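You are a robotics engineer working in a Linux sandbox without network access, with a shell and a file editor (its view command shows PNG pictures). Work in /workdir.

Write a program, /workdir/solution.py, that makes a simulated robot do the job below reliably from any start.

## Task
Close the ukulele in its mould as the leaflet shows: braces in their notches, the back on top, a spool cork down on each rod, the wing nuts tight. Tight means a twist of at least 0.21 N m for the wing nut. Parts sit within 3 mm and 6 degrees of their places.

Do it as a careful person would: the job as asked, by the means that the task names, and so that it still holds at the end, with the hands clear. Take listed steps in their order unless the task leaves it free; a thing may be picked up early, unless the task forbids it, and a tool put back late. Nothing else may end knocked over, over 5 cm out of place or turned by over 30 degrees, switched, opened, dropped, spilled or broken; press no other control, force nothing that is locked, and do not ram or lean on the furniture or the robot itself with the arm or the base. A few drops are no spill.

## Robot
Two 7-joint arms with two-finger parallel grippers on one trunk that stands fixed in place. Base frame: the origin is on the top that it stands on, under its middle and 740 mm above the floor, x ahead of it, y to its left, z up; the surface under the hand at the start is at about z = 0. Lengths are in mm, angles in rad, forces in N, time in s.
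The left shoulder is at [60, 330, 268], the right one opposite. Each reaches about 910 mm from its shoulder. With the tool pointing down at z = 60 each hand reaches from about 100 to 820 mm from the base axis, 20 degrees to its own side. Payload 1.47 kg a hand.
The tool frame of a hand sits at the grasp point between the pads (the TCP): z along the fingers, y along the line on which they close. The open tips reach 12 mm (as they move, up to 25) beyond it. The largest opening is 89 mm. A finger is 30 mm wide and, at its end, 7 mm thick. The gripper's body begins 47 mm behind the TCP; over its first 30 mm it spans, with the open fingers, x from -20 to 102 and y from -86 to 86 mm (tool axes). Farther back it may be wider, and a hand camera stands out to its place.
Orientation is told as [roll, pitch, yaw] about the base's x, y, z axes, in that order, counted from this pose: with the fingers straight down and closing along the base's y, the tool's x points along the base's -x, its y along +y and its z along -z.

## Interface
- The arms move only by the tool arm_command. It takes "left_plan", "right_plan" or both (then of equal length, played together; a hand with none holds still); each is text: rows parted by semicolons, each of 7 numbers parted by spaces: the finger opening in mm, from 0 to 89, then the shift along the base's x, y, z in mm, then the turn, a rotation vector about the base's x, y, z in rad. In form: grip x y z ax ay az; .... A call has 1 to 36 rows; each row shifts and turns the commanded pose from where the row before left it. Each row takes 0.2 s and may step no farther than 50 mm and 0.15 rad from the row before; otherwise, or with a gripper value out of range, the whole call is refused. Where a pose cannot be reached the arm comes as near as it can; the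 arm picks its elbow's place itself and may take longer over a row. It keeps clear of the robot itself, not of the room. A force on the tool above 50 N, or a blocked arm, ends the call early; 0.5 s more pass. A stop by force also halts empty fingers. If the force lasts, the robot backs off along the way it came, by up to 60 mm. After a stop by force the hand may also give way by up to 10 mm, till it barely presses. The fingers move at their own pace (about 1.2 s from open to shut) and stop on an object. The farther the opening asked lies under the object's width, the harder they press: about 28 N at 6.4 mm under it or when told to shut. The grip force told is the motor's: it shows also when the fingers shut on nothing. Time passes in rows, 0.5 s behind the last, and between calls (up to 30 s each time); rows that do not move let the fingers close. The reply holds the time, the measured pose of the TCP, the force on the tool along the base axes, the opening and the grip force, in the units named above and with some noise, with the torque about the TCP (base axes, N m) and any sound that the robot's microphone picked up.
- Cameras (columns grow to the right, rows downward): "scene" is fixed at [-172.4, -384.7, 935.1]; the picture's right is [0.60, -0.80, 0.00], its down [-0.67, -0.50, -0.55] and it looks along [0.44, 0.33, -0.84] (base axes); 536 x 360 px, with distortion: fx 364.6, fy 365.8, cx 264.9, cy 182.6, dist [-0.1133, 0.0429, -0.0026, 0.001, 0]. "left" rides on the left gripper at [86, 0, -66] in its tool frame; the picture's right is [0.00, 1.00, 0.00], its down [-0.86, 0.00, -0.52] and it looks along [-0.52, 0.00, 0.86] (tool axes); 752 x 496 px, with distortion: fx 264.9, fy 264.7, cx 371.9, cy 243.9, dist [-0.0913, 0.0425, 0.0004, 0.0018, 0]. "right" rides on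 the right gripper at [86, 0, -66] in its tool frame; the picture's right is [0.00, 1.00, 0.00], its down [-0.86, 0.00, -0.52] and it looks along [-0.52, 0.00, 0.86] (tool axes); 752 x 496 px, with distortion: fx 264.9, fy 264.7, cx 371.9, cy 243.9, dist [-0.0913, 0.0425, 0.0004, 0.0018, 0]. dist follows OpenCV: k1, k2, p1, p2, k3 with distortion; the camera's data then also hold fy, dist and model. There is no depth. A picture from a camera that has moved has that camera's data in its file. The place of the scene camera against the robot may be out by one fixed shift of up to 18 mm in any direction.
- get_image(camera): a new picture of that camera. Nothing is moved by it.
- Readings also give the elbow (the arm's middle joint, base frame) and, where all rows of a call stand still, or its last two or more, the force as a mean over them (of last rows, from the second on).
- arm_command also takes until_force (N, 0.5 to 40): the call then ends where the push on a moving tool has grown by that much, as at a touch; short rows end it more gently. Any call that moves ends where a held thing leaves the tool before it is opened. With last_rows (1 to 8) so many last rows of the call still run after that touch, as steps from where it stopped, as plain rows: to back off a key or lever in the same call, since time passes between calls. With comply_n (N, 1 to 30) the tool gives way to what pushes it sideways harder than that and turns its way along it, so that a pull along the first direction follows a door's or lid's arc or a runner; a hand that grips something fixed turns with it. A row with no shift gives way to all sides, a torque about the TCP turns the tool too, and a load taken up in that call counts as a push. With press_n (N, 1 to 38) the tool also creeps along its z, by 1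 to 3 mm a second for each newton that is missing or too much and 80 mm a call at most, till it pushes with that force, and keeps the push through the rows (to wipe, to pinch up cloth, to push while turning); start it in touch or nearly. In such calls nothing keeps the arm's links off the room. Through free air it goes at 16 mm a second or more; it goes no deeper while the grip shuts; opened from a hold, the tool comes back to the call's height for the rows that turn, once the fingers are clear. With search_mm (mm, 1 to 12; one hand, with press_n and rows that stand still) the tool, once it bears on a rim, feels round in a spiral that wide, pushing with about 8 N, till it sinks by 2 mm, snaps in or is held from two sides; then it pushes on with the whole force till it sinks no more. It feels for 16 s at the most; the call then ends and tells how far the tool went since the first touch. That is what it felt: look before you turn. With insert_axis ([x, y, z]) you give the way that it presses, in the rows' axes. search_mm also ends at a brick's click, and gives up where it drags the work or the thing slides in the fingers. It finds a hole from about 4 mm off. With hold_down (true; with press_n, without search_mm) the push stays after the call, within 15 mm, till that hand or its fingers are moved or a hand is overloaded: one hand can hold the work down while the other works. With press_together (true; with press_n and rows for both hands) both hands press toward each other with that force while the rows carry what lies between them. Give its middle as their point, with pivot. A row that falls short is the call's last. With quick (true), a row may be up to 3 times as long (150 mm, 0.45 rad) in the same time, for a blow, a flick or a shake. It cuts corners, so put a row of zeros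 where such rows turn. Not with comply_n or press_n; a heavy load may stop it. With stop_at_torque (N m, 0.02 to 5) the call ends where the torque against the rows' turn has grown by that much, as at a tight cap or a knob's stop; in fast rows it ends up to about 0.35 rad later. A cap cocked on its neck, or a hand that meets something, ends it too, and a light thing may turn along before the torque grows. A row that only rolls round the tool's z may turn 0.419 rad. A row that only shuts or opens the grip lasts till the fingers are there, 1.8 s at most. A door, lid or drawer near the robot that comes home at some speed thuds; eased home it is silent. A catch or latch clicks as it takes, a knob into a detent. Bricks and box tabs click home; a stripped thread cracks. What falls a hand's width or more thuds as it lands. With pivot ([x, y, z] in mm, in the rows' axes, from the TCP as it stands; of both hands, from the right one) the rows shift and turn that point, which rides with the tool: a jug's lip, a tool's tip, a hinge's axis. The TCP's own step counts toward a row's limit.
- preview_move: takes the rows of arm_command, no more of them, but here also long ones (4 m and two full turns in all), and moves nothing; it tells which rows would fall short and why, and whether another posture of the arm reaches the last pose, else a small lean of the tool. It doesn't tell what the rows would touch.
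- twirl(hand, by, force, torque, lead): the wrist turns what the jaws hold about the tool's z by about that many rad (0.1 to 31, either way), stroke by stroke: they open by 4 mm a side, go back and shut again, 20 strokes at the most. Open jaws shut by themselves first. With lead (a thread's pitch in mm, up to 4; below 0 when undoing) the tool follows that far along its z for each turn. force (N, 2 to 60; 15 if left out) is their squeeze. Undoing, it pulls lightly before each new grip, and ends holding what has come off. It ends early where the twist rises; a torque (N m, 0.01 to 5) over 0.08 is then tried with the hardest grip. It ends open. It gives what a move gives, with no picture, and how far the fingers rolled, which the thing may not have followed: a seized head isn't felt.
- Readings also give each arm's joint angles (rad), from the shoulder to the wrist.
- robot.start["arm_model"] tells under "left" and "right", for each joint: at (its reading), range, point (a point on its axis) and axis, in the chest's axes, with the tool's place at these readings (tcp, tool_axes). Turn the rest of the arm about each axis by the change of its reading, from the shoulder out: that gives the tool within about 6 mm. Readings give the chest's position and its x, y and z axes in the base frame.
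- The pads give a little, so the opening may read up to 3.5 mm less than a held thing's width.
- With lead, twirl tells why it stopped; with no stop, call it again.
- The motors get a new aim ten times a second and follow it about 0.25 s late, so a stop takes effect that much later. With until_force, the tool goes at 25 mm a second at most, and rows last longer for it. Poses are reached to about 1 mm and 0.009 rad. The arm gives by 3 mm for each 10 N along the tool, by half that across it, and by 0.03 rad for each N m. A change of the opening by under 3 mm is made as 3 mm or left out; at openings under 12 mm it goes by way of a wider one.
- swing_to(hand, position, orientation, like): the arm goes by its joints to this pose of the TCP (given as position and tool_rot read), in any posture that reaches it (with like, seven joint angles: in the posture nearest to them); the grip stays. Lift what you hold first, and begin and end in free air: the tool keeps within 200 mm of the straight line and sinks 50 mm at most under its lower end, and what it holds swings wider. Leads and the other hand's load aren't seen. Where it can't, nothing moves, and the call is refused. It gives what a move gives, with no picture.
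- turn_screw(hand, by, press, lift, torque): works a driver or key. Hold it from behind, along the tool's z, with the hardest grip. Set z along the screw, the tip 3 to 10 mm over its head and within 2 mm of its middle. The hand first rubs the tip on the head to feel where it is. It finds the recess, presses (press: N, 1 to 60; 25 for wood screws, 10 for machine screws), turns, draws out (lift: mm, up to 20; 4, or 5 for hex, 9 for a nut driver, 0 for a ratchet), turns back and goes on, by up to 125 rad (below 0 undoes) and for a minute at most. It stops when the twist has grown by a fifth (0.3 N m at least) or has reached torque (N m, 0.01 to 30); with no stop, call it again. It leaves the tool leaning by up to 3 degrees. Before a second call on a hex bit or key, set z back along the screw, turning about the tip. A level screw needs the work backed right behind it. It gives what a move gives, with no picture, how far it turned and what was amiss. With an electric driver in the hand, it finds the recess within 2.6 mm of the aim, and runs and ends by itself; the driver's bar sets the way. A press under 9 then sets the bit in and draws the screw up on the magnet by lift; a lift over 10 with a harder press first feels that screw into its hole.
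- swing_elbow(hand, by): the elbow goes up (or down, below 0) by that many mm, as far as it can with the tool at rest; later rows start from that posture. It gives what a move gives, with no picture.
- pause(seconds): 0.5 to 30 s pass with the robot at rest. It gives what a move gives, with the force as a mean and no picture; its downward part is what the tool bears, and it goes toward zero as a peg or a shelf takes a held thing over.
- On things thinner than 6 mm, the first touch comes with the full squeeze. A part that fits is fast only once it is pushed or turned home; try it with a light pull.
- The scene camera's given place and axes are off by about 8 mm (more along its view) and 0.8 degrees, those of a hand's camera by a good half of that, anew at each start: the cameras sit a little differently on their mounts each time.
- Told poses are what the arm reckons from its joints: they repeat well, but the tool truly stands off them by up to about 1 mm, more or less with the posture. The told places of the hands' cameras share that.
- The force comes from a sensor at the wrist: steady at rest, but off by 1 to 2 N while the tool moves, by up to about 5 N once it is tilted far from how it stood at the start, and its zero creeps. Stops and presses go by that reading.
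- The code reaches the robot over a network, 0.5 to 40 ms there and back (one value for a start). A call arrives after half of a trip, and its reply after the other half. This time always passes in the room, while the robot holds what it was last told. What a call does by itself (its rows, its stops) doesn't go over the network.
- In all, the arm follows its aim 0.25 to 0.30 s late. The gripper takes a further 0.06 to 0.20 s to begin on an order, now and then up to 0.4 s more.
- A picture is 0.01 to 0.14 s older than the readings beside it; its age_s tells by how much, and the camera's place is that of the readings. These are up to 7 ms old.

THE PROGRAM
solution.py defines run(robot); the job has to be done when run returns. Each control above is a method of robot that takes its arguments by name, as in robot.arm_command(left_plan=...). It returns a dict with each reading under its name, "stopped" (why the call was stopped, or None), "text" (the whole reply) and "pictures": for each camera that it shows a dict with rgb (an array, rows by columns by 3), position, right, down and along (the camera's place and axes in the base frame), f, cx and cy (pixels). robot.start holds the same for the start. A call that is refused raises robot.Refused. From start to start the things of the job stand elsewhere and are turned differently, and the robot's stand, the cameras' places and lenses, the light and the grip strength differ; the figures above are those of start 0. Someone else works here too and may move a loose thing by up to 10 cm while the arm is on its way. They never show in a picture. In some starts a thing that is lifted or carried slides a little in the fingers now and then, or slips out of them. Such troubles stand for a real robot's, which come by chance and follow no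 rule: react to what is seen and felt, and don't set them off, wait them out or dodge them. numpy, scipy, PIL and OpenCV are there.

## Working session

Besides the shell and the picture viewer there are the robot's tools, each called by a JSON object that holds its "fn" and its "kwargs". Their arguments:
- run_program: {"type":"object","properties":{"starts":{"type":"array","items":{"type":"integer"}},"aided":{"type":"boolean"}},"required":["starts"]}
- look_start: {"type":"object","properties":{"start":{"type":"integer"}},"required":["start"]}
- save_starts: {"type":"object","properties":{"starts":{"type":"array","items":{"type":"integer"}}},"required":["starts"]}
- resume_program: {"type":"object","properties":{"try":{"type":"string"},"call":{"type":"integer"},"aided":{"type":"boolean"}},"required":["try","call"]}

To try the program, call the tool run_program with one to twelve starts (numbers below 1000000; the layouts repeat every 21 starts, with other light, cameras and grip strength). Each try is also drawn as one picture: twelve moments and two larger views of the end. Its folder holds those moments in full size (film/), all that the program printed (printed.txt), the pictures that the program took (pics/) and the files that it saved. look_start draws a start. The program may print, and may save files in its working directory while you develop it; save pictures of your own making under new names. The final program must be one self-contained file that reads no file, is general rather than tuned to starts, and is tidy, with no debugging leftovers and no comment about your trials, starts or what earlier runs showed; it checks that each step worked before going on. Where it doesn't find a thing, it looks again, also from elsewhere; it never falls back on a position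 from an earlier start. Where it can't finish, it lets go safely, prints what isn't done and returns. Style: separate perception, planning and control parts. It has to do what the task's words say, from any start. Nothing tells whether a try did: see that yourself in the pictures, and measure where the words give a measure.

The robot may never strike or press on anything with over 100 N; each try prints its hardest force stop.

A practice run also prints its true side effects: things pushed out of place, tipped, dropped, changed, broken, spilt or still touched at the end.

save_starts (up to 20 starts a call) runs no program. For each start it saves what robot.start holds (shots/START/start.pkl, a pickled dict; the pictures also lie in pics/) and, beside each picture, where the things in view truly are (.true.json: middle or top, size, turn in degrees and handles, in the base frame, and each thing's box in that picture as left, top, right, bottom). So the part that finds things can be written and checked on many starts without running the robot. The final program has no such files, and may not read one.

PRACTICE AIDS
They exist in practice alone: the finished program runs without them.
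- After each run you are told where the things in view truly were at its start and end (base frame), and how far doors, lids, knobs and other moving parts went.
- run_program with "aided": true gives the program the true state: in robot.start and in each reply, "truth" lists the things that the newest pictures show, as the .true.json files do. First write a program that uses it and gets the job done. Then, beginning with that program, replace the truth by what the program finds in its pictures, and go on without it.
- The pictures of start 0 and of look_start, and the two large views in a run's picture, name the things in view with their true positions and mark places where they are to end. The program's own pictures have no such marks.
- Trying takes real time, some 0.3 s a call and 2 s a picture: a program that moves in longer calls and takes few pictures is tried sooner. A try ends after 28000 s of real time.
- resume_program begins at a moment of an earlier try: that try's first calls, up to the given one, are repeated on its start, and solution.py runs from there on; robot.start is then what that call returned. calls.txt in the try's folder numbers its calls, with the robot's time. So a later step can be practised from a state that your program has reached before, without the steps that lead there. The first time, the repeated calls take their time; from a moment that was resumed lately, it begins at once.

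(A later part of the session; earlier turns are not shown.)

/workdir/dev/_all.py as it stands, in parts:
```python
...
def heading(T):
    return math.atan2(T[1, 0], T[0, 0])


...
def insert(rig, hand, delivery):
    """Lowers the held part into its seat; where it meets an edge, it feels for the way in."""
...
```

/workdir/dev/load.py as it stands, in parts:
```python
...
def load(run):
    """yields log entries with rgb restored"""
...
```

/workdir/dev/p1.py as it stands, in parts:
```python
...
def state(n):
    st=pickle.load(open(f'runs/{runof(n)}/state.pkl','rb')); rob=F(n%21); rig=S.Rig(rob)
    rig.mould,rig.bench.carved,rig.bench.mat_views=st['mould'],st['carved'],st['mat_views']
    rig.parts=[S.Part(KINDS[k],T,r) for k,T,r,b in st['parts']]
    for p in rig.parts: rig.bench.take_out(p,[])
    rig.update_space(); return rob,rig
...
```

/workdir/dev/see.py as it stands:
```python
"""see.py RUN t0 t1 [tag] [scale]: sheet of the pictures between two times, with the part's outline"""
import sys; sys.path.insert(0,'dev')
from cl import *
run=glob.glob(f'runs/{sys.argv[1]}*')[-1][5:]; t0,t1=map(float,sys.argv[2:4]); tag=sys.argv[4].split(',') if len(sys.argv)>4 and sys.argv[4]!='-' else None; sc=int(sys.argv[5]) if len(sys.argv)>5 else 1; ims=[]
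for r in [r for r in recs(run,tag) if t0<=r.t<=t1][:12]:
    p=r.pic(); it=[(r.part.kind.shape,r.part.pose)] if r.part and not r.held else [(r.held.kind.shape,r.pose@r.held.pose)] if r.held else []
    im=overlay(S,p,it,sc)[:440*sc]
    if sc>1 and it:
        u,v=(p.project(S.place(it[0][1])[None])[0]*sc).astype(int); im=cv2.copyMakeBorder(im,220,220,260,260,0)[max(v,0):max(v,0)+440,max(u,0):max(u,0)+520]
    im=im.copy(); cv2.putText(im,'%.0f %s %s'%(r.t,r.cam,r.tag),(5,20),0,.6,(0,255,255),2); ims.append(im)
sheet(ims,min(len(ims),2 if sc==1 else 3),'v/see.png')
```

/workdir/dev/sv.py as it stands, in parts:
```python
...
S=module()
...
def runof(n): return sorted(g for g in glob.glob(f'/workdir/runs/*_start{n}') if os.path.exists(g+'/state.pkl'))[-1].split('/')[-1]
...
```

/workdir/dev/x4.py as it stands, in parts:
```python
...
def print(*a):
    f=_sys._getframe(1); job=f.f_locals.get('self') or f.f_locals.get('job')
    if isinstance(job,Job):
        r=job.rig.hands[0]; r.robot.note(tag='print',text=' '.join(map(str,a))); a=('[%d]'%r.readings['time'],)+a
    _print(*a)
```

{"fn": "run_program", "kwargs": {"starts": [42,45,46,48,51,52], "aided": true}}

```text
start 42: the program ran to its end; ended at 648 s after 340 calls; force stops 0; side effects: none; picture: runs/021_start42/film.png
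truly, at the start (base frame, mm): middle brace middle [67.0, -102.0, 7.0], turned 156.0 degrees; short brace middle [80.0, 180.0, 7.0], turned -18.0 degrees; long brace middle [105.0, 88.0, 9.0], turned 94.0 degrees; ukulele back middle [325.0, 328.0, 13.0], turned 176.0 degrees; clamp spool middle [330.0, -85.0, 9.0], turned -157.0 degrees; clamp spool middle [-17.0, -84.0, 9.0], turned -76.0 degrees; clamp spool middle [551.0, -240.0, 9.0], turned 87.0 degrees; clamp spool middle [248.0, -218.0, 9.0], turned -149.0 degrees; clamp spool middle [393.0, -136.0, 9.0], turned -100.0 degrees; wing nut middle [256.0, -139.0, 7.0], turned 50.0 degrees; wing nut middle [199.0, -119.0, 7.0], turned -173.0 degrees; wing nut middle [54.0, -220.0, 7.0], turned 164.0 degrees; wing nut middle [590.0, -121.0, 7.0], turned -38.0 degrees; wing nut middle [373.0, -206.0, 7.0], turned 66.0 degrees; rectifier valve middle [368.0, -289.0, 57.0], turned -90.0 degrees; power valve middle [283.0, -289.0, 49.0], turned -90.0 degrees
truly, at the end (base frame, mm): middle brace middle [67.0, -102.0, 7.0], turned 156.0 degrees; short brace middle [80.0, 180.0, 7.0], turned -18.0 degrees; long brace middle [105.0, 88.0, 9.0], turned 94.0 degrees; ukulele back middle [325.0, 328.0, 13.0], turned 176.0 degrees; clamp spool middle [330.0, -85.0, 9.0], turned -157.0 degrees; clamp spool middle [-17.0, -84.0, 9.0], turned -76.0 degrees; clamp spool middle [551.0, -240.0, 9.0], turned 87.0 degrees; clamp spool middle [248.0, -218.0, 9.0], turned -149.0 degrees; clamp spool middle [393.0, -136.0, 9.0], turned -100.0 degrees; wing nut middle [618.0, -280.0, 9.0], turned 60.0 degrees; wing nut middle [345.0, -206.0, 9.0], turned 150.0 degrees; wing nut middle [626.0, -186.0, 9.0], turned 78.0 degrees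; wing nut middle [461.0, -206.0, 9.0], turned -151.0 degrees; wing nut middle [243.0, -127.0, 9.0], turned 60.0 degrees; rectifier valve middle [368.0, -289.0, 57.0], turned -90.0 degrees; power valve middle [283.0, -289.0, 49.0], turned -90.0 degrees
Lcarry !! the fingers missed the wing nut [46, 89]
Rcarry p-17 w16 R o8 -> T@11
T1.08/3.6 T o33 -> U@0
Lcarry p-17 w16 L o8 -> R@7
R R o22 -> U@8
Lcarry p0 w32 L o33 -> T@12
T0.95/3.6 T o33 -> U@0
Lcarry p0 w32 L o33 -> T@11
T0.95/3.6 T o33 -> U@0
Lcarry p-17 w32 L o33 -> R@13
R R o12 -> U@9
Ucarry p-8 w32 U o33 -> U@0
Ucarry p-17 w32 U o33 -> U@1
Ucarry p-8 w32 U o33 -> U@1
real s 936 cpu 91

start 45: the program ran to its end; ended at 653 s after 353 calls; force stops 0; side effects: none; picture: runs/021_start45/film.png
truly, at the start (base frame, mm): middle brace middle [109.0, 124.0, 7.0], turned 125.0 degrees; short brace middle [151.0, 206.0, 9.0], turned -104.0 degrees; long brace middle [115.0, -115.0, 9.0], turned 99.0 degrees; ukulele back middle [360.0, 320.0, 13.0], turned 176.0 degrees; clamp spool middle [528.0, -336.0, 9.0], turned -87.0 degrees; clamp spool middle [288.0, -193.0, 9.0], turned -7.0 degrees; clamp spool middle [424.0, -142.0, 9.0], turned -178.0 degrees; clamp spool middle [187.0, -260.0, 9.0], turned -52.0 degrees; clamp spool middle [605.0, -262.0, 9.0], turned -107.0 degrees; wing nut middle [476.0, -162.0, 7.0], turned -110.0 degrees; wing nut middle [271.0, -128.0, 7.0], turned 158.0 degrees; wing nut middle [347.0, -229.0, 7.0], turned -103.0 degrees; wing nut middle [507.0, -210.0, 7.0], turned -166.0 degrees; wing nut middle [459.0, -271.0, 7.0], turned -69.0 degrees; rectifier valve middle [418.0, -339.0, 57.0], turned -90.0 degrees; power valve middle [333.0, -339.0,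 49.0], turned -90.0 degrees
truly, at the end (base frame, mm): middle brace middle [109.0, 124.0, 7.0], turned 125.0 degrees; short brace middle [151.0, 206.0, 9.0], turned -104.0 degrees; long brace middle [115.0, -115.0, 9.0], turned 99.0 degrees; ukulele back middle [360.0, 320.0, 13.0], turned 176.0 degrees; clamp spool middle [528.0, -336.0, 9.0], turned -87.0 degrees; clamp spool middle [288.0, -193.0, 9.0], turned -7.0 degrees; clamp spool middle [424.0, -142.0, 9.0], turned -178.0 degrees; clamp spool middle [187.0, -260.0, 9.0], turned -52.0 degrees; clamp spool middle [605.0, -262.0, 9.0], turned -107.0 degrees; wing nut middle [128.0, -40.0, 9.0], turned 179.0 degrees; wing nut middle [608.0, -340.0, 9.0], turned 30.0 degrees; wing nut middle [449.0, -251.0, 6.0], turned -136.0 degrees; wing nut middle [124.0, 34.0, 9.0], turned 141.0 degrees; wing nut middle [668.0, 311.0, 9.0], turned 60.0 degrees; rectifier valve middle [418.0, -339.0, 57.0], turned -90.0 degrees; small valve middle [418.0, -393.0, 43.0], turned -90.0 degrees
Lcarry p-8 w32 L o33 -> T@10
Tcarry p0 w32 T o33 -> R@7
R R o22 -> U@4
Lcarry p-8 w16 L o17 -> R@7
R R o22 -> U@6
Lcarry p0 w32 L o33 -> T@14
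T1.08/5.0 T o33 -> U@0
Lcarry p0 w32 L o33 -> T@13
T1.08/3.6 T o33 -> U@0
Lcarry p8 w32 L o33 -> T@9
T0.95/3.6 T o33 -> U@0
Ucarry p-8 w32 U o33 -> T@20
T0.95/3.6 T o33 -> U@1
Ucarry p-8 w32 U o33 -> U@0
Ucarry p0 w32 U o33 -> T@19
real s 929 cpu 92

start 46: the program ran to its end; ended at 633 s after 345 calls; force stops 0; side effects: none; picture: runs/021_start46/film.png
truly, at the start (base frame, mm): middle brace middle [78.0, 85.0, 7.0], turned 161.0 degrees; short brace middle [311.0, -119.0, 7.0], turned -20.0 degrees; long brace middle [198.0, 25.0, 11.0], turned 0.0 degrees; ukulele back middle [352.0, 425.0, 13.0], turned -179.0 degrees; clamp spool middle [371.0, -67.0, 9.0], turned 26.0 degrees; clamp spool middle [145.0, 233.0, 9.0], turned 105.0 degrees; clamp spool middle [584.0, -138.0, 9.0], turned -149.0 degrees; clamp spool middle [449.0, -51.0, 9.0], turned -160.0 degrees; clamp spool middle [390.0, -161.0, 9.0], turned 101.0 degrees; wing nut middle [195.0, -149.0, 7.0], turned -42.0 degrees; wing nut middle [275.0, -33.0, 7.0], turned 123.0 degrees; wing nut middle [118.0, -237.0, 7.0], turned -60.0 degrees; wing nut middle [447.0, -136.0, 7.0], turned 99.0 degrees; wing nut middle [506.0, -112.0, 7.0], turned 153.0 degrees; rectifier valve middle [418.0, -239.0, 57.0], turned -90.0 degrees; power valve middle [333.0, -239.0, 49.0], turned -90.0 degrees
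truly, at the end (base frame, mm): middle brace middle [78.0, 85.0, 7.0], turned 161.0 degrees; short brace middle [311.0, -119.0, 7.0], turned -20.0 degrees; long brace middle [198.0, 25.0, 11.0], turned 0.0 degrees; ukulele back middle [352.0, 425.0, 13.0], turned -179.0 degrees; clamp spool middle [371.0, -67.0, 9.0], turned 26.0 degrees; clamp spool middle [145.0, 233.0, 9.0], turned 105.0 degrees; clamp spool middle [584.0, -138.0, 9.0], turned -149.0 degrees; clamp spool middle [449.0, -51.0, 9.0], turned -160.0 degrees; clamp spool middle [390.0, -161.0, 9.0], turned 101.0 degrees; wing nut middle [593.0, 440.0, 9.0], turned 81.0 degrees; wing nut middle [230.0, -127.0, 7.0], turned 90.0 degrees; wing nut middle [69.0, -97.0, 9.0], turned -99.0 degrees; wing nut middle [128.0, 21.0, 9.0], turned -150.0 degrees; wing nut middle [528.0, -210.0, 9.0], turned 28.0 degrees; power valve middle [248.0, -239.0, 49.0], turned -90.0 degrees; power valve middle [333.0, -239.0, 49.0], turned -90.0 degrees
Lcarry p0 w32 L o33 -> T@14
T0.95/3.6 T o33 -> U@0
Lcarry p0 w32 L o33 -> T@13
T-0.66/3.6 T o33 -> U@1
Lcarry !! the wing nut has slipped out [47, 0]
Rcarry p-28 w27 R o26 -> R@10
R R o22 -> U@8
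Rcarry p-17 w24 R o8 -> T@15
Tcarry p0 w32 T o33 -> R@7
R R o9 -> U@4
Lcarry p0 w28 L o12 -> R@14
Lcarry p0 w32 R o33 -> R@9
R !! the wing nut has slipped out [0, 47]
Tcarry p0 w33 T o33 -> R@9
real s 938 cpu 108

start 48: the program ran to its end; ended at 477 s after 241 calls; force stops 0; side effects: none; picture: runs/021_start48/film.png
truly, at the start (base frame, mm): middle brace middle [260.0, -182.0, 7.0], turned 154.0 degrees; short brace middle [194.0, 328.0, 7.0], turned 11.0 degrees; long brace middle [196.0, 55.0, 11.0], turned -38.0 degrees; ukulele back middle [375.0, 310.0, 13.0], turned -179.0 degrees; clamp spool middle [408.0, -244.0, 9.0], turned -60.0 degrees; clamp spool middle [417.0, -166.0, 9.0], turned 73.0 degrees; clamp spool middle [556.0, -313.0, 9.0], turned -19.0 degrees; wing nut middle [548.0, -236.0, 7.0], turned 80.0 degrees; wing nut middle [169.0, -326.0, 7.0], turned -98.0 degrees; wing nut middle [491.0, 122.0, 7.0], turned -154.0 degrees; wing nut middle [242.0, -270.0, 7.0], turned 45.0 degrees; wing nut middle [199.0, -198.0, 7.0], turned -86.0 degrees; ukulele leaflet middle [617.0, 40.0, 133.0], turned -90.0 degrees; rectifier valve middle [418.0, -339.0, 57.0], turned -90.0 degrees; power valve middle [333.0, -339.0, 49.0], turned -90.0 degrees; power valve middle [248.0, -339.0, 49.0], turned -90.0 degrees
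truly, at the end (base frame, mm): middle brace middle [260.0, -182.0, 7.0], turned 154.0 degrees; short brace middle [194.0, 328.0, 7.0], turned 11.0 degrees; long brace middle [196.0, 55.0, 11.0], turned -38.0 degrees; ukulele back middle [375.0, 310.0, 13.0], turned -179.0 degrees; clamp spool middle [83.0, 22.0, 9.0], turned 89.0 degrees; clamp spool middle [83.0, -206.0, 9.0], turned -112.0 degrees; clamp spool middle [408.0, -244.0, 9.0], turned -60.0 degrees; clamp spool middle [417.0, -166.0, 9.0], turned 73.0 degrees; clamp spool middle [556.0, -313.0, 9.0], turned -19.0 degrees; wing nut middle [628.0, -339.0, 9.0], turned 60.0 degrees; wing nut middle [169.0, -326.0, 7.0], turned -98.0 degrees; wing nut middle [491.0, 122.0, 7.0], turned -154.0 degrees; wing nut middle [70.0, -91.0, 9.0], turned -146.0 degrees; wing nut middle [216.0, -148.0, 7.0], turned 142.0 degrees; power valve middle [248.0, -339.0, 49.0], turned -90.0 degrees; small valve middle [248.0, -393.0, 43.0], turned -90.0 degrees
Lcarry p0 w32 L o33 -> R@7
R !! the wing nut has slipped out [89, 0]
Lcarry p-8 w32 L o33 -> R@5
R R o33 -> U@1
Lcarry p-8 w16 L o17 -> R@6
R R o33 -> U@1
Lcarry !! the left hand fell short: None [47, 44]
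Lcarry !! the left hand fell short: None [47, 44]
Lcarry !! the right hand fell short: None [26, 44]
Lcarry !! the left hand fell short: None [26, 44]
Lcarry !! the right hand fell short: None [26, 44]
Lcarry !! the left hand fell short: None [26, 35]
Lcarry !! the left hand fell short: None [26, 45]
Lcarry !! the right hand fell short: None [26, 45]
Lcarry !! the left hand fell short: None [26, 35]
Lcarry !! the right hand fell short: None [26, 35]
Lcarry !! the left hand fell short: None [26, 45]
real s 701 cpu 79

start 51: the program ran to its end; ended at 678 s after 364 calls; force stops 0; side effects: none; picture: runs/021_start51/film.png
truly, at the start (base frame, mm): middle brace middle [126.0, 130.0, 7.0], turned 16.0 degrees; short brace middle [66.0, 154.0, 7.0], turned 12.0 degrees; long brace middle [53.0, -199.0, 7.0], turned 160.0 degrees; ukulele back middle [355.0, 332.0, 13.0], turned 179.0 degrees; clamp spool middle [88.0, -58.0, 9.0], turned 133.0 degrees; clamp spool middle [508.0, -331.0, 9.0], turned 119.0 degrees; clamp spool middle [366.0, -246.0, 9.0], turned 1.0 degrees; clamp spool middle [658.0, -232.0, 9.0], turned 156.0 degrees; clamp spool middle [549.0, -217.0, 9.0], turned -175.0 degrees; wing nut middle [221.0, -275.0, 7.0], turned -109.0 degrees; wing nut middle [226.0, -211.0, 7.0], turned -177.0 degrees; wing nut middle [267.0, -128.0, 7.0], turned 42.0 degrees; wing nut middle [132.0, -162.0, 7.0], turned 97.0 degrees; wing nut middle [467.0, -172.0, 7.0], turned -19.0 degrees; rectifier valve middle [418.0, -339.0, 57.0], turned -90.0 degrees; power valve middle [333.0, -339.0, 49.0], turned -90.0 degrees
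truly, at the end (base frame, mm): middle brace middle [126.0, 130.0, 7.0], turned 16.0 degrees; short brace middle [66.0, 154.0, 7.0], turned 12.0 degrees; long brace middle [53.0, -199.0, 7.0], turned 160.0 degrees; ukulele back middle [355.0, 332.0, 13.0], turned 179.0 degrees; clamp spool middle [88.0, -58.0, 9.0], turned 133.0 degrees; clamp spool middle [507.0, -327.0, 9.0], turned 121.0 degrees; clamp spool middle [366.0, -246.0, 9.0], turned 1.0 degrees; clamp spool middle [658.0, -232.0, 9.0], turned 156.0 degrees; clamp spool middle [549.0, -217.0, 9.0], turned -175.0 degrees; wing nut middle [296.0, -254.0, 9.0], turned -120.0 degrees; wing nut middle [327.0, -180.0, 9.0], turned -86.0 degrees; wing nut middle [128.0, 21.0, 9.0], turned -150.0 degrees; wing nut middle [498.0, -180.0, 9.0], turned -87.0 degrees; wing nut middle [426.0, -171.0, 7.0], turned 45.0 degrees; rectifier valve middle [418.0, -339.0, 57.0], turned -90.0 degrees; power valve middle [333.0, -339.0, 49.0], turned -90.0 degrees
Lcarry p-8 w32 L o33 -> R@12
R R o33 -> U@2
Lcarry p0 w32 L o33 -> T@11
T1.08/2.2 T o33 -> U@0
Lcarry p0 w32 L o33 -> T@10
T1.08/5.0 T o33 -> U@1
Lcarry p0 w32 L o33 -> R@9
R R o22 -> T@15
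Rcarry p8 w27 L o13 -> T@15
Tcarry p0 w32 T o33 -> T@13
T1.08/3.6 T o33 -> U@0
Ucarry p0 w32 U o33 -> U@1
Ucarry p31 w32 U o33 -> U@1
Ucarry p0 w32 U o33 -> U@2
Tcarry !! the wing nut has slipped out [0, 47]
Rcarry p-17 w32 R o8 -> R@15
real s 978 cpu 100

start 52: the program ran to its end; ended at 640 s after 357 calls; force stops 0; side effects: none; picture: runs/021_start52/film.png
truly, at the start (base frame, mm): middle brace middle [103.0, 186.0, 7.0], turned 138.0 degrees; short brace middle [182.0, 395.0, 7.0], turned -26.0 degrees; long brace middle [121.0, 53.0, 7.0], turned -154.0 degrees; ukulele back middle [375.0, 421.0, 13.0], turned 175.0 degrees; clamp spool middle [54.0, -159.0, 9.0], turned -42.0 degrees; clamp spool middle [65.0, -88.0, 9.0], turned 59.0 degrees; clamp spool middle [341.0, -115.0, 9.0], turned 157.0 degrees; clamp spool middle [427.0, -69.0, 9.0], turned -43.0 degrees; clamp spool middle [679.0, -132.0, 9.0], turned 132.0 degrees; wing nut middle [276.0, -108.0, 7.0], turned 43.0 degrees; wing nut middle [271.0, -62.0, 7.0], turned 1.0 degrees; wing nut middle [167.0, -147.0, 7.0], turned 46.0 degrees; wing nut middle [420.0, -146.0, 7.0], turned 167.0 degrees; wing nut middle [339.0, -33.0, 7.0], turned 130.0 degrees; rectifier valve middle [418.0, -239.0, 57.0], turned -90.0 degrees; power valve middle [333.0, -239.0, 49.0], turned -90.0 degrees
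truly, at the end (base frame, mm): middle brace middle [103.0, 186.0, 7.0], turned 138.0 degrees; long brace middle [121.0, 53.0, 7.0], turned -154.0 degrees; ukulele back middle [375.0, 421.0, 13.0], turned 175.0 degrees; clamp spool middle [54.0, -159.0, 9.0], turned -42.0 degrees; clamp spool middle [65.0, -88.0, 9.0], turned 59.0 degrees; clamp spool middle [679.0, -132.0, 9.0], turned 132.0 degrees; wing nut middle [559.0, -150.0, 9.0], turned 88.0 degrees; wing nut middle [269.0, -80.0, 9.0], turned 120.0 degrees; wing nut middle [272.0, -154.0, 9.0], turned 120.0 degrees; wing nut middle [555.0, 406.0, 9.0], turned -121.0 degrees; wing nut middle [208.0, -119.0, 9.0], turned -60.0 degrees; power valve middle [248.0, -239.0, 49.0], turned -90.0 degrees; power valve middle [333.0, -239.0, 49.0], turned -90.0 degrees; small valve middle [248.0, -293.0, 43.0], turned -90.0 degrees; valve block middle [333.0, -265.0, 10.0], turned -90.0 degrees; small valve middle [333.0, -293.0, 43.0], turned -90.0 degrees
Lcarry p0 w32 L o33 -> T@12
T1.08/2.2 T o33 -> U@0
Lcarry p0 w32 L o33 -> R@10
R !! the fingers missed the wing nut [47, 47]
R R o22 -> U@5
Lcarry p-8 w28 L o15 -> R@13
R R o33 -> U@2
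Lcarry p0 w32 L o33 -> T@12
T1.08/5.0 T o33 -> U@1
Lcarry p0 w32 L o33 -> T@12
T1.08/3.6 T o33 -> U@1
Ucarry p-8 w32 U o33 -> U@0
Ucarry p-8 w32 U o33 -> U@0
Ucarry p0 w32 U o33 -> T@19
T1.08/3.6 T o33 -> U@1
real s 921 cpu 102
```

```bash
cd /workdir && export OMP_NUM_THREADS=1 OPENBLAS_NUM_THREADS=1; python3 - <<'EOF'
import pickle,numpy as np,re
np.set_printoptions(precision=2,suppress=True,linewidth=200)
L=pickle.load(open('runs/021_start48/log.pkl','rb')); t=0
for n,kw,r,_ in L:
    t=r.get('time',t)
    if t>290 and n=='note' and kw['tag']=='move': print(t,kw['what'],np.degrees(np.arcsin(kw['reach'][2,0])).round(),np.degrees(np.arctan2(-kw['reach'][1,0],-kw['reach'][0,0])).round())
    if n=='arm_command' and 'out of reach' in r.get('text',''):
        h='left' if 'left_plan' in kw else 'right'; print('   ',t,np.array(r[h+'_position']),np.array(r[h+'_joint angles']),[l for l in r['text'].split('\n') if 'out of reach' in l][0][50:])
EOF
python3 - <<'EOF'
import pickle,glob,numpy as np,collections
for f in sorted(glob.glob('/workdir/runs/01[579]*/log.pkl')+glob.glob('/workdir/runs/02*/log.pkl')):
    if '021_start48' in f: continue
    for n,kw,r,_ in pickle.load(open(f,'rb')):
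        if n=='arm_command' and 'out of reach' in r.get('text',''):
            h='left' if 'left_plan' in kw else 'right'; print(f[14:-8],r['time'],h,np.array(r[h+'_position']).round(),np.array(r[h+'_joint angles']).round(1),[l for l in r['text'].split('\n') if 'out of reach' in l][0][55:150])
EOF
```

```text
313.9 wing nut2 [ 322 -237] r c11.9 stand -38.0 -60.0
321.2 wing nut3 [ 326 -240] r c5.4 stand 0.0 -59.0
354.5 wing nut1 [ 177 -327] l c19.3 carry -17.0 -157.0
    367.5 [ 168.8 -323.4  110.5] [1.28 0.75 0.05 1.33 0.3  1.04 1.56] rm can: row 1 (row 1: the arm would meet the robot's body; short by 15.0 mm and 0.0 rad)
367.5 wing nut1 [ 177 -327] l c21.0 carry -17.0 -157.0
    370.1 [ 169.  -323.6  110.9] [1.28 0.75 0.05 1.33 0.3  1.04 1.56] rm can: row 1 (row 1: the arm would meet the robot's body; short by 15.0 mm and 0.0 rad)
370.1 wing nut1 [ 177 -327] r c22.1 carry 46.0 83.0
    383.5 [ 170.  -315.9  106.3] [ 0.55 -0.56  0.45  2.99 -0.18  1.36  2.65] arm can: row 1 (row 1: the arm would meet the robot's body; short by 11.0 mm and 0.0 rad)
383.5 wing nut1 [ 177 -327] l c22.9 carry -17.0 -157.0
    395.5 [ 168.6 -323.4  110. ] [1.28 0.75 0.05 1.34 0.31 1.03 1.55] rm can: row 1 (row 1: the arm would meet the robot's body; short by 15.0 mm and 0.0 rad)
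395.5 wing nut1 [ 177 -327] r c23.9 carry 46.0 83.0
    406.0 [ 169.6 -316.7  106.1] [ 0.55 -0.57  0.45  2.99 -0.18  1.36  2.65] arm can: row 1 (row 1: the arm would meet the robot's body; short by 11.0 mm and 0.0 rad)
406.0 wing nut1 [ 177 -327] l c23.2 carry -17.0 -137.0
    420.5 [ 171.7 -319.6  112. ] [1.29 0.65 0.05 1.51 0.31 0.85 1.88] rm can: row 1 (row 1: the arm would meet the robot's body; short by 17.0 mm and 0.0 rad)
420.5 wing nut1 [ 177 -327] l c24.9 carry -17.0 -157.0
    424.6 [ 169.2 -323.3  111.4] [1.28 0.75 0.05 1.33 0.31 1.04 1.56] rm can: row 1 (row 1: the arm would meet the robot's body; short by 15.0 mm and 0.0 rad)
424.6 wing nut1 [ 177 -327] r c25.7 carry 46.0 83.0
    435.7 [ 169.5 -316.4  105.7] [ 0.55 -0.56  0.45  2.99 -0.18  1.36  2.65] arm can: row 1 (row 1: the arm would meet the robot's body; short by 11.0 mm and 0.0 rad)
435.7 wing nut1 [ 177 -327] l c25.3 carry -17.0 -137.0
    451.6 [ 172.3 -319.9  112.2] [1.3  0.66 0.04 1.5  0.31 0.86 1.88] rm can: row 1 (row 1: the arm would meet the robot's body; short by 17.0 mm and 0.0 rad)
451.6 wing nut1 [ 177 -327] r c27.5 carry 46.0 83.0
    462.2 [ 169.4 -315.8  105.7] [ 0.55 -0.56  0.45  2.99 -0.18  1.36  2.65] arm can: row 1 (row 1: the arm would meet the robot's body; short by 11.0 mm and 0.0 rad)
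462.2 wing nut1 [ 177 -327] l c27.1 carry -17.0 -157.0
    476.8 [ 169.1 -323.4  109. ] [1.28 0.75 0.05 1.33 0.3  1.03 1.56] rm can: row 1 (row 1: the arm would meet the robot's body; short by 14.0 mm and 0.0 rad)
015_start25 495.8 left [430. 220. 132.] [ 2.1 -1.9 -1.1  2.3 -1.5  2.1 -3.1] n: row 7 (row 7: joint 7 at its end (1 is at the shoulder); short by 0.0 mm and 0.105 rad)
017_start48 155.3 right [196. 316.  55.] [ 1.4  0.8 -0.   1.5  0.   0.7  2.7] an: row 5 (row 5: the arm would meet the robot's body; short by 5.0 mm and 0.0 rad)
017_start48 199.8 right [196. 316.  56.] [ 1.5  0.7 -0.1  1.5  0.1  0.7  2.7] an: row 5 (row 5: the arm would meet the robot's body; short by 5.0 mm and 0.0 rad)
017_start48 219.7 right [197. 316.  52.] [ 1.4  0.8 -0.1  1.5  0.2  0.8  2.6] an: row 5 (row 5: the arm would meet the robot's body; short by 3.0 mm and 0.0 rad)
017_start48 227.2 right [197. 315.  55.] [ 1.4  0.7 -0.1  1.5  0.1  0.7  2.7] an: row 5 (row 5: the arm would meet the robot's body; short by 5.0 mm and 0.0 rad)
017_start48 297.0 right [196. 315.  56.] [ 1.5  0.7 -0.1  1.5  0.1  0.7  2.7] an: row 5 (row 5: the arm would meet the robot's body; short by 5.0 mm and 0.0 rad)
017_start48 312.0 right [198. 315.  48.] [ 1.4  0.8 -0.1  1.5  0.2  0.8  2.6] an: row 6 (row 6: the arm would meet the robot's body; short by 4.0 mm and 0.0 rad)
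017_start48 319.6 right [196. 315.  54.] [ 1.4  0.8 -0.1  1.5  0.1  0.8  2.7] an: row 5 (row 5: the arm would meet the robot's body; short by 5.0 mm and 0.0 rad)
017_start48 327.2 right [196. 315.  54.] [ 1.5  0.8 -0.1  1.5  0.1  0.8  2.7] an: row 5 (row 5: the arm would meet the robot's body; short by 5.0 mm and 0.0 rad)
017_start48 334.8 right [196. 315.  56.] [ 1.5  0.7 -0.1  1.5  0.1  0.7  2.7] an: row 5 (row 5: the arm would meet the robot's body; short by 5.0 mm and 0.0 rad)
017_start48 342.0 right [198. 316.  48.] [ 1.4  0.8 -0.1  1.5  0.2  0.8  2.6] an: row 6 (row 6: the arm would meet the robot's body; short by 4.0 mm and 0.0 rad)
017_start48 349.8 right [198. 315.  49.] [ 1.4  0.8 -0.1  1.5  0.2  0.8  2.6] an: row 6 (row 6: the arm would meet the robot's body; short by 5.0 mm and 0.0 rad)
017_start48 357.4 right [196. 314.  54.] [ 1.4  0.7 -0.   1.5  0.1  0.7  2.7] an: row 5 (row 5: the arm would meet the robot's body; short by 5.0 mm and 0.0 rad)
017_start48 365.2 right [196. 315.  55.] [ 1.4  0.7 -0.1  1.5  0.1  0.7  2.7] an: row 5 (row 5: the arm would meet the robot's body; short by 5.0 mm and 0.0 rad)
017_start48 372.8 right [198. 316.  46.] [ 1.4  0.8 -0.   1.5  0.2  0.8  2.6] an: row 7 (row 7: the arm would meet the robot's body; short by 5.0 mm and 0.0 rad)
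017_start48 380.6 right [196. 314.  57.] [ 1.5  0.8 -0.1  1.3  0.   1.   2.7] an: row 4 (row 4: the arm would meet the robot's body; short by 5.0 mm and 0.0 rad)
017_start48 388.2 right [198. 316.  48.] [ 1.4  0.8 -0.1  1.5  0.2  0.8  2.6] an: row 6 (row 6: the arm would meet the robot's body; short by 4.0 mm and 0.0 rad)
017_start48 395.9 right [196. 316.  55.] [ 1.4  0.7 -0.1  1.5  0.1  0.7  2.7] an: row 5 (row 5: the arm would meet the robot's body; short by 5.0 mm and 0.0 rad)
017_start48 403.9 right [198. 316.  47.] [ 1.4  0.8 -0.1  1.5  0.2  0.8  2.6] an: row 6 (row 6: the arm would meet the robot's body; short by 3.0 mm and 0.0 rad)
017_start48 411.8 right [197. 315.  52.] [ 1.4  0.8 -0.1  1.5  0.1  0.8  2.7] an: row 6 (row 6: the arm would meet the robot's body; short by 5.0 mm and 0.0 rad)
017_start48 419.6 right [197. 315.  55.] [ 1.4  0.7 -0.1  1.5  0.1  0.7  2.7] an: row 5 (row 5: the arm would meet the robot's body; short by 5.0 mm and 0.0 rad)
017_start48 427.0 right [198. 315.  48.] [ 1.4  0.8 -0.1  1.5  0.2  0.8  2.6] an: row 6 (row 6: the arm would meet the robot's body; short by 3.0 mm and 0.0 rad)
017_start48 435.1 right [196. 315.  54.] [ 1.4  0.8 -0.1  1.5  0.1  0.8  2.7] an: row 5 (row 5: the arm would meet the robot's body; short by 5.0 mm and 0.0 rad)
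017_start48 443.2 right [197. 315.  48.] [ 1.4  0.8 -0.1  1.5  0.2  0.8  2.6] an: row 6 (row 6: the arm would meet the robot's body; short by 4.0 mm and 0.0 rad)
017_start48 451.0 right [196. 316.  54.] [ 1.4  0.8 -0.1  1.5  0.1  0.8  2.7] an: row 5 (row 5: the arm would meet the robot's body; short by 5.0 mm and 0.0 rad)
017_start48 459.1 right [198. 316.  44.] [ 1.4  0.8 -0.   1.4  0.2  0.8  2.6] an: row 7 (row 7: the arm would meet the robot's body; short by 5.0 mm and 0.0 rad)
020_start46 211.3 left [ 193. -150.   58.] [ 1.3  0.6  0.1  1.8 -0.4  1.2  2.6] n: row 4 (row 4: the arm would meet the other arm; short by 4.0 mm and 0.0 rad)
```

```bash
cd /workdir && export OMP_NUM_THREADS=1 OPENBLAS_NUM_THREADS=1 && python3 - <<'EOF'
import sys; sys.path.insert(0,'dev')
from sv import *
for n in range(22,43):
    st=pickle.load(open(f'runs/{runof(n)}/state.pkl','rb'))
    for k,T,r,b in st['parts']:
        for name,c in(('R',(60,-330)),('L',(60,330)),('post',(0,0))):
            d=np.hypot(*(T[:2,3]-c))
            if d<(175 if name!='post' else 110) and k!='brace rest': print(n%21,k,T[:2,3].round(),name,round(d),'yaw',round(np.degrees(S.heading(T))),end=' | ')
EOF
echo; grep -l preview_move dev/*.py; ls runs/021_start48/pics | tail -3; python3 dev/see.py 021_start48 354 368 - 1
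```

```text
1 spool [ 207. -259.] R 163 yaw -2 | 1 spool [ 127. -243.] R 110 yaw -15 | 1 spool [  50. -186.] R 144 yaw 3 | 2 long brace [ 112. -180.] R 159 yaw 96 | 3 short brace [151. 206.] L 154 yaw 166 | 3 spool [ 186. -260.] R 144 yaw 8 | 4 spool [143. 235.] L 127 yaw 7 | 4 wing nut [ 125. -232.] R 117 yaw -59 | 5 spool [ 44. 178.] L 152 yaw 2 | 6 short brace [193. 327.] L 133 yaw 101 | 6 spool [  82. -208.] R 124 yaw -13 | 6 spool [82. 20.] post 84 yaw 3 | 6 wing nut [ 177. -328.] R 117 yaw -98 | 7 long brace [ 175. -256.] R 137 yaw 84 | 7 spool [ 118. -219.] R 126 yaw 20 | 8 spool [99. -9.] post 99 yaw 5 | 8 spool [ 177. -310.] R 119 yaw -8 | 9 long brace [  51. -201.] R 129 yaw 70 | 9 spool [ 87. -58.] post 105 yaw 8 | 10 middle brace [103. 186.] L 150 yaw 48 | 10 short brace [182. 394.] L 138 yaw 64 | 10 spool [  54. -158.] R 172 yaw -5 | 11 short brace [ 93. 163.] L 170 yaw 85 | 11 spool [ 103. -225.] R 113 yaw -21 | 11 spool [ 91. -38.] post 99 yaw -20 | 12 long brace [138. 190.] L 161 yaw 107 | 12 wing nut [74. 68.] post 101 yaw 20 | 12 wing nut [224. 358.] L 167 yaw 82 | 13 middle brace [ 98. 210.] L 126 yaw -1 | 13 spool [ 174. -250.] R 139 yaw -1 | 13 wing nut [101.  21.] post 103 yaw -3 | 14 spool [ 64. 223.] L 108 yaw 4 | 14 spool [102. 443.] L 120 yaw 1 | 14 wing nut [130. 379.] L 85 yaw 123 | 15 short brace [ 52. 201.] L 129 yaw 153 | 15 spool [ 177. -303.] R 121 yaw 0 | 15 spool [   6. -219.] R 124 yaw 4 | 16 short brace [173. 324.] L 114 yaw 124 | 16 wing nut [104. 173.] L 164 yaw 143 | 17 long brace [ 33. 431.] L 105 yaw 22 | 17 wing nut [112. 165.] L 173 yaw 130 | 18 spool [ 109. -192.] R 147 yaw 1 | 19 spool [ 102. -183.] R 153 yaw -20 | 20 long brace [104.  30.] post 108 yaw 122 | 20 short brace [128. 245.] L 109 yaw 116 | 20 wing nut [ 132. -231.]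 R 122 yaw 105 | 20 wing nut [ 42. -91.] post 100 yaw -27 | 0 short brace [ 78. 180.] L 151 yaw 72 | 0 spool [-19. -84.] post 86 yaw -12 | 0 wing nut [  51. -228.] R 102 yaw 166 | 
dev/e2.py
270_right.png
278_left.json
278_left.pngTraceback (most recent call last):
  File "/workdir/dev/see.py", line 5, in <module>
    for r in [r for r in recs(run,tag) if t0<=r.t<=t1][:12]:
                         ~~~~^^^^^^^^^
  File "/workdir/dev/cl.py", line 11, in recs
    snaps=[l[1]['snap'] for l in L if l[0]=='note' and l[1].get('tag')=='snap']; st=snaps[0]['start']
                                                                                    ~~~~~^^^
IndexError: list index out of range
```

```bash
cd /workdir && ls runs/021_start48/pics/*.png | tail -14; ls shots/6/pics shots/14/pics; grep -n preview_move -B2 -A6 dev/e2.py | head -30; cat dev/mont.py | head -20
```

```text
runs/021_start48/pics/194_right.png
runs/021_start48/pics/196_right.png
runs/021_start48/pics/208_right.png
runs/021_start48/pics/216_left.png
runs/021_start48/pics/219_left.png
runs/021_start48/pics/227_right.png
runs/021_start48/pics/233_left.png
runs/021_start48/pics/239_right.png
runs/021_start48/pics/246_left.png
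runs/021_start48/pics/251_left.png
runs/021_start48/pics/257_right.png
runs/021_start48/pics/265_left.png
runs/021_start48/pics/270_right.png
runs/021_start48/pics/278_left.png
shots/14/pics:
000_left.json
000_left.png
000_left.true.json
000_right.json
000_right.png
000_right.true.json
000_scene.json
000_scene.png
000_scene.true.json

shots/6/pics:
000_left.json
000_left.png
000_left.true.json
000_right.json
000_right.png
000_right.true.json
000_scene.json
000_scene.png
000_scene.true.json
6-def run(robot):
7-    b=Bot(robot)
8:    r=robot.preview_move(left_plan='88 0 0 -100 0 0 0; 88 -300 200 0 0 0 0'); print(r.keys(), r['text'])
9:    r=robot.preview_move(left_plan='88 0 0 -100 0 0 0; 88 0 0 0 0 0 3.1'); print(r['text'])
10-    T=[325,90,50]
11-    b.go('right',[330,-280,330])
12-    for yaw,pitch,d in [(0,.36,300),(0,.36,200),(0,0,220),(0,-.3,230),(-.8,0,220),(-1.57,0,220),(-1.57,.36,200),(-2.3,.1,230),(-3.1,.2,230),(-1.57,-.3,230),(0,.2,260),(.8,0,220),(1.5,0,230),(0,.6,220)]:
13-        p,R=aim(T,d,yaw,pitch); b.go('left',p,R); b.pic('left','mould'); print(yaw,pitch,b.last['left_joint angles'],b.last['left_elbow'])
14-    # close views
15-    for t,yaw,pitch in [([270,15,70],0,.2),([270,150,70],0,.2),([390,15,70],0,.2),([390,150,70],0,.2),([330,-40,80],0,.2),([330,-40,80],-1.2,0),([330,130,60],-1.2,.1)]:
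import sys,cv2,numpy as np
# usage: mont.py out cols scale file[:x0,y0,x1,y1][:r] ...
out,cols,sc=sys.argv[1],int(sys.argv[2]),float(sys.argv[3])
ims=[]
for a in sys.argv[4:]:
    p=a.split(':'); im=cv2.imread(p[0])
    for q in p[1:]:
        if q=='r': im=im[::-1,::-1]
        else:
            x0,y0,x1,y1=map(int,q.split(',')); im=im[y0:y1,x0:x1]
    ims.append(cv2.resize(im,None,fx=sc,fy=sc,interpolation=cv2.INTER_CUBIC if sc>1 else cv2.INTER_AREA))
H=max(i.shape[0] for i in ims);W=max(i.shape[1] for i in ims)
rows=-(-len(ims)//cols)
M=np.zeros((rows*H,cols*W,3),np.uint8)
for k,i in enumerate(ims): M[k//cols*H:k//cols*H+i.shape[0],k%cols*W:k%cols*W+i.shape[1]]=i
cv2.imwrite(out,M)
```

```bash
cd /workdir && python3 dev/mont.py v/a.png 2 0.9 runs/021_start48/pics/216_left.png runs/021_start48/pics/227_right.png runs/021_start48/pics/246_left.png shots/14/pics/000_scene.png; python3 - <<'EOF'
import json
for n in (6,14):
    for c in('scene','left','right'):
        for x in json.load(open(f'shots/{n}/pics/000_{c}.true.json'))['things']:
            if 'nut' in x['name']: print(n,c,x['centre'],x.get('turn',x.get('yaw')),end='; ')
EOF
cat runs/00[34]*/printed.txt | head -20
```

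```text
6 scene [548.0, -236.0, 7.0] 80.0; 6 scene [169.0, -326.0, 7.0] -98.0; 6 scene [491.0, 122.0, 7.0] -154.0; 6 scene [242.0, -270.0, 7.0] 45.0; 6 scene [199.0, -198.0, 7.0] -86.0; 6 left [548.0, -236.0, 7.0] 80.0; 6 left [169.0, -326.0, 7.0] -98.0; 6 left [491.0, 122.0, 7.0] -154.0; 6 left [242.0, -270.0, 7.0] 45.0; 6 left [199.0, -198.0, 7.0] -86.0; 6 right [548.0, -236.0, 7.0] 80.0; 6 right [169.0, -326.0, 7.0] -98.0; 6 right [491.0, 122.0, 7.0] -154.0; 6 right [242.0, -270.0, 7.0] 45.0; 6 right [199.0, -198.0, 7.0] -86.0; 14 scene [288.0, 318.0, 7.0] 45.0; 14 scene [245.0, 224.0, 7.0] -30.0; 14 scene [409.0, 286.0, 7.0] 21.0; 14 scene [484.0, 490.0, 7.0] -101.0; 14 scene [138.0, 384.0, 7.0] 125.0; 14 left [288.0, 318.0, 7.0] 45.0; 14 left [245.0, 224.0, 7.0] -30.0; 14 left [409.0, 286.0, 7.0] 21.0; 14 left [484.0, 490.0, 7.0] -101.0; 14 left [138.0, 384.0, 7.0] 125.0; 14 right [288.0, 318.0, 7.0] 45.0; 14 right [245.0, 224.0, 7.0] -30.0; 14 right [409.0, 286.0, 7.0] 21.0; 14 right [484.0, 490.0, 7.0] -101.0; 14 right [138.0, 384.0, 7.0] 125.0; dict_keys(['stopped', 'text', 'time', 'left_position', 'left_tool_rot', 'left_contact_force', 'left_ft_torque', 'left_opening', 'left_finger_force', 'left_joint angles', 'left_elbow', 'right_position', 'right_tool_rot', 'right_contact_force', 'right_ft_torque', 'right_opening', 'right_finger_force', 'right_joint angles', 'right_elbow', 'chest position', 'chest axes', 'truth', 'pictures', 'arm_model'])
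{'name': 'middle brace', 'centre': [67.0, -102.0, 7.0], 'size': [7.0, 113.0, 13.0], 'yaw': 156.0, 'tilt': 0, 'foot_top_z': [0.0, 13.0]}
{'name': 'short brace', 'centre': [80.0, 180.0, 7.0], 'size': [7.0, 87.0, 13.0], 'yaw': -18.0, 'tilt': 0, 'foot_top_z': [0.0, 13.0]}
{'name': 'long brace', 'centre': [105.0, 88.0, 9.0], 'size': [7.0, 149.0, 13.0], 'yaw': 94.0, 'tilt': 2, 'foot_top_z': [0.0, 19.0]}
{'name': 'ukulele back', 'centre': [325.0, 328.0, 13.0], 'size': [242.0, 162.0, 27.0], 'yaw': 176.0, 'tilt': 0, 'foot_top_z': [0.0, 27.0]}
{'name': 'clamp spool', 'centre': [330.0, -85.0, 9.0], 'size': [36.0, 38.0, 18.0], 'yaw': -157.0, 'tilt': 0, 'foot_top_z': [0.0, 18.0]}
{'name': 'clamp spool', 'centre': [-17.0, -84.0, 9.0], 'size': [36.0, 38.0, 18.0], 'yaw': -76.0, 'tilt': 0, 'foot_top_z': [0.0, 18.0]}
{'name': 'clamp spool', 'centre': [551.0, -240.0, 9.0], 'size': [36.0, 38.0, 18.0], 'yaw': 87.0, 'tilt': 0, 'foot_top_z': [0.0, 18.0]}
{'name': 'clamp spool', 'centre': [248.0, -218.0, 9.0], 'size': [36.0, 38.0, 18.0], 'yaw': -149.0, 'tilt': 0, 'foot_top_z': [0.0, 18.0]}
{'name': 'clamp spool', 'centre': [393.0, -136.0, 9.0], 'size': [36.0, 38.0, 18.0], 'yaw': -100.0, 'tilt': 0, 'foot_top_z': [0.0, 18.0]}
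{'name': 'wing nut', 'centre': [256.0, -139.0, 7.0], 'size': [33.0, 14.0, 17.0], 'yaw': 50.0, 'tilt': 90, 'foot_top_z': [0.0, 14.0]}
{'name': 'wing nut', 'centre': [199.0, -119.0, 7.0], 'size': [33.0, 14.0, 17.0], 'yaw': -173.0, 'tilt': 90, 'foot_top_z': [0.0, 14.0]}
{'name': 'wing nut', 'centre': [54.0, -220.0, 7.0], 'size': [33.0, 14.0, 17.0], 'yaw': 164.0, 'tilt': 90, 'foot_top_z': [0.0, 14.0]}
{'name': 'wing nut', 'centre': [590.0, -121.0, 7.0], 'size': [33.0, 14.0, 17.0], 'yaw': -38.0, 'tilt': 90, 'foot_top_z': [0.0, 14.0]}
{'name': 'wing nut', 'centre': [373.0, -206.0, 7.0], 'size': [33.0, 14.0, 17.0], 'yaw': 66.0, 'tilt': 90, 'foot_top_z': [0.0, 14.0]}
{'name': 'rectifier valve', 'centre': [368.0, -289.0, 57.0], 'size': [37.0, 37.0, 101.0], 'yaw': -90.0, 'tilt': 0, 'foot_top_z': [6.0, 107.0]}
{'name': 'ukulele leaflet', 'centre': [566.0, 127.0, 133.0], 'size': [420.0, 193.0, 265.0], 'yaw': -89.0, 'tilt': 0, 'foot_top_z': [0.0, 265.0]}
go left [300  90 250] -> [300.4  89.8 250.1] err 0.5 0.002 F [0.1, 0.2, 0.0] open 88.8 0.0 None
dict_keys(['stopped', 'text', 'time', 'left_position', 'left_tool_rot', 'left_contact_force', 'left_ft_torque', 'left_opening', 'left_finger_force', 'left_joint angles', 'left_elbow', 'right_position', 'right_tool_rot', 'right_contact_force', 'right_ft_torque', 'right_opening', 'right_finger_force', 'right_joint angles', 'right_elbow', "left joints allow a turn about the tool's z of", 'chest position', 'chest axes', 'truth', 'pictures'])
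time: 1.2
```

View /workdir/v/a.png

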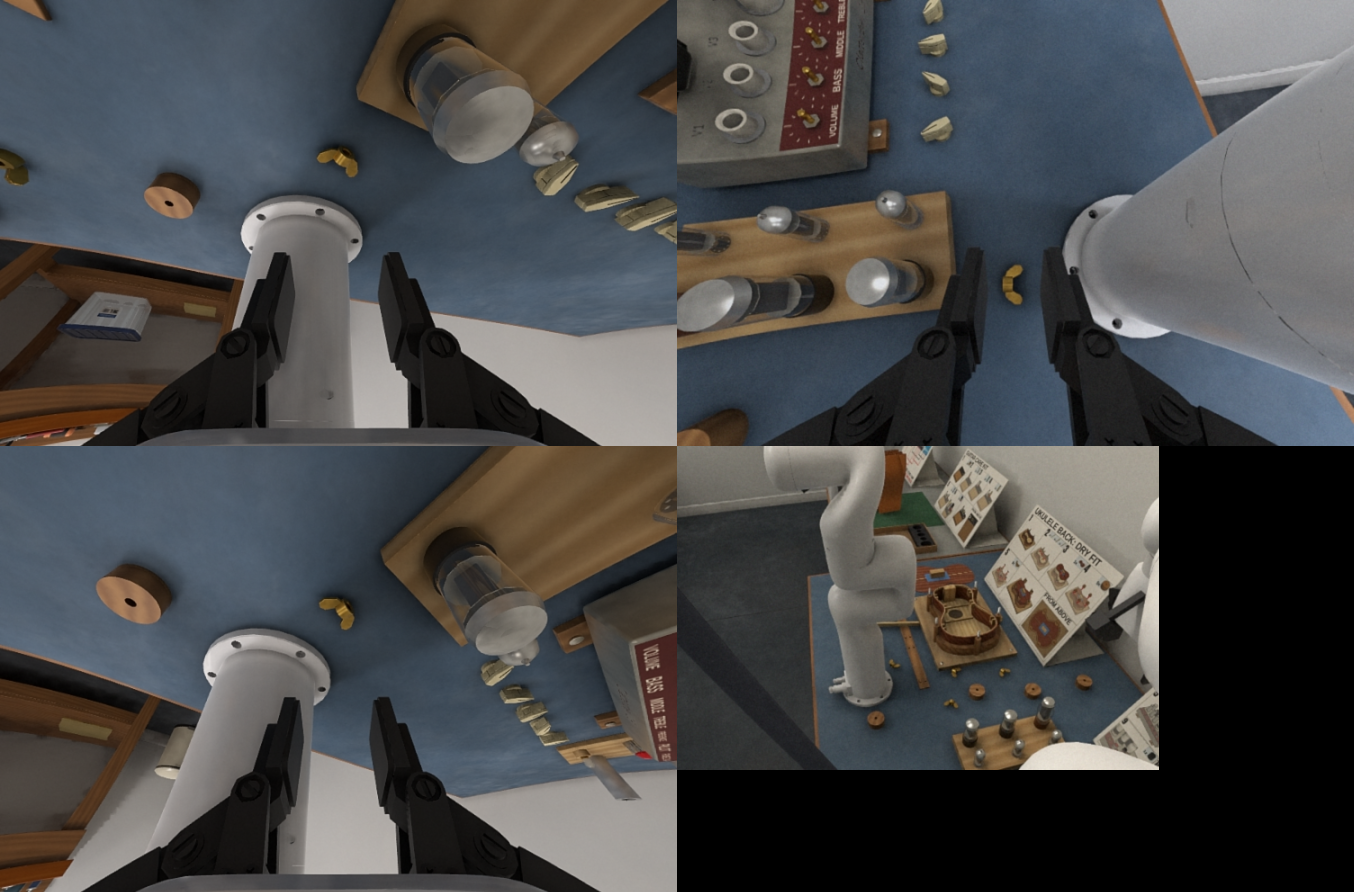

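```bash
cd /workdir && grep -h -i -A24 "^dict_keys(\['stopped', 'text', 'time'.*joints allow" runs/004*/printed.txt | head -5 | cut -c1-300; grep -h -i "reach\|fall short\|falls short\|would" runs/004*/printed.txt | head | cut -c1-400
```

```text
dict_keys(['stopped', 'text', 'left hand would fall short', 'pictures']) left hand would fall short: row 2 (row 2: the arm would meet the robot's body; short by 90.0 mm and 0.0 rad; no clear posture reaches the last pose from here)
every row is in reach
```

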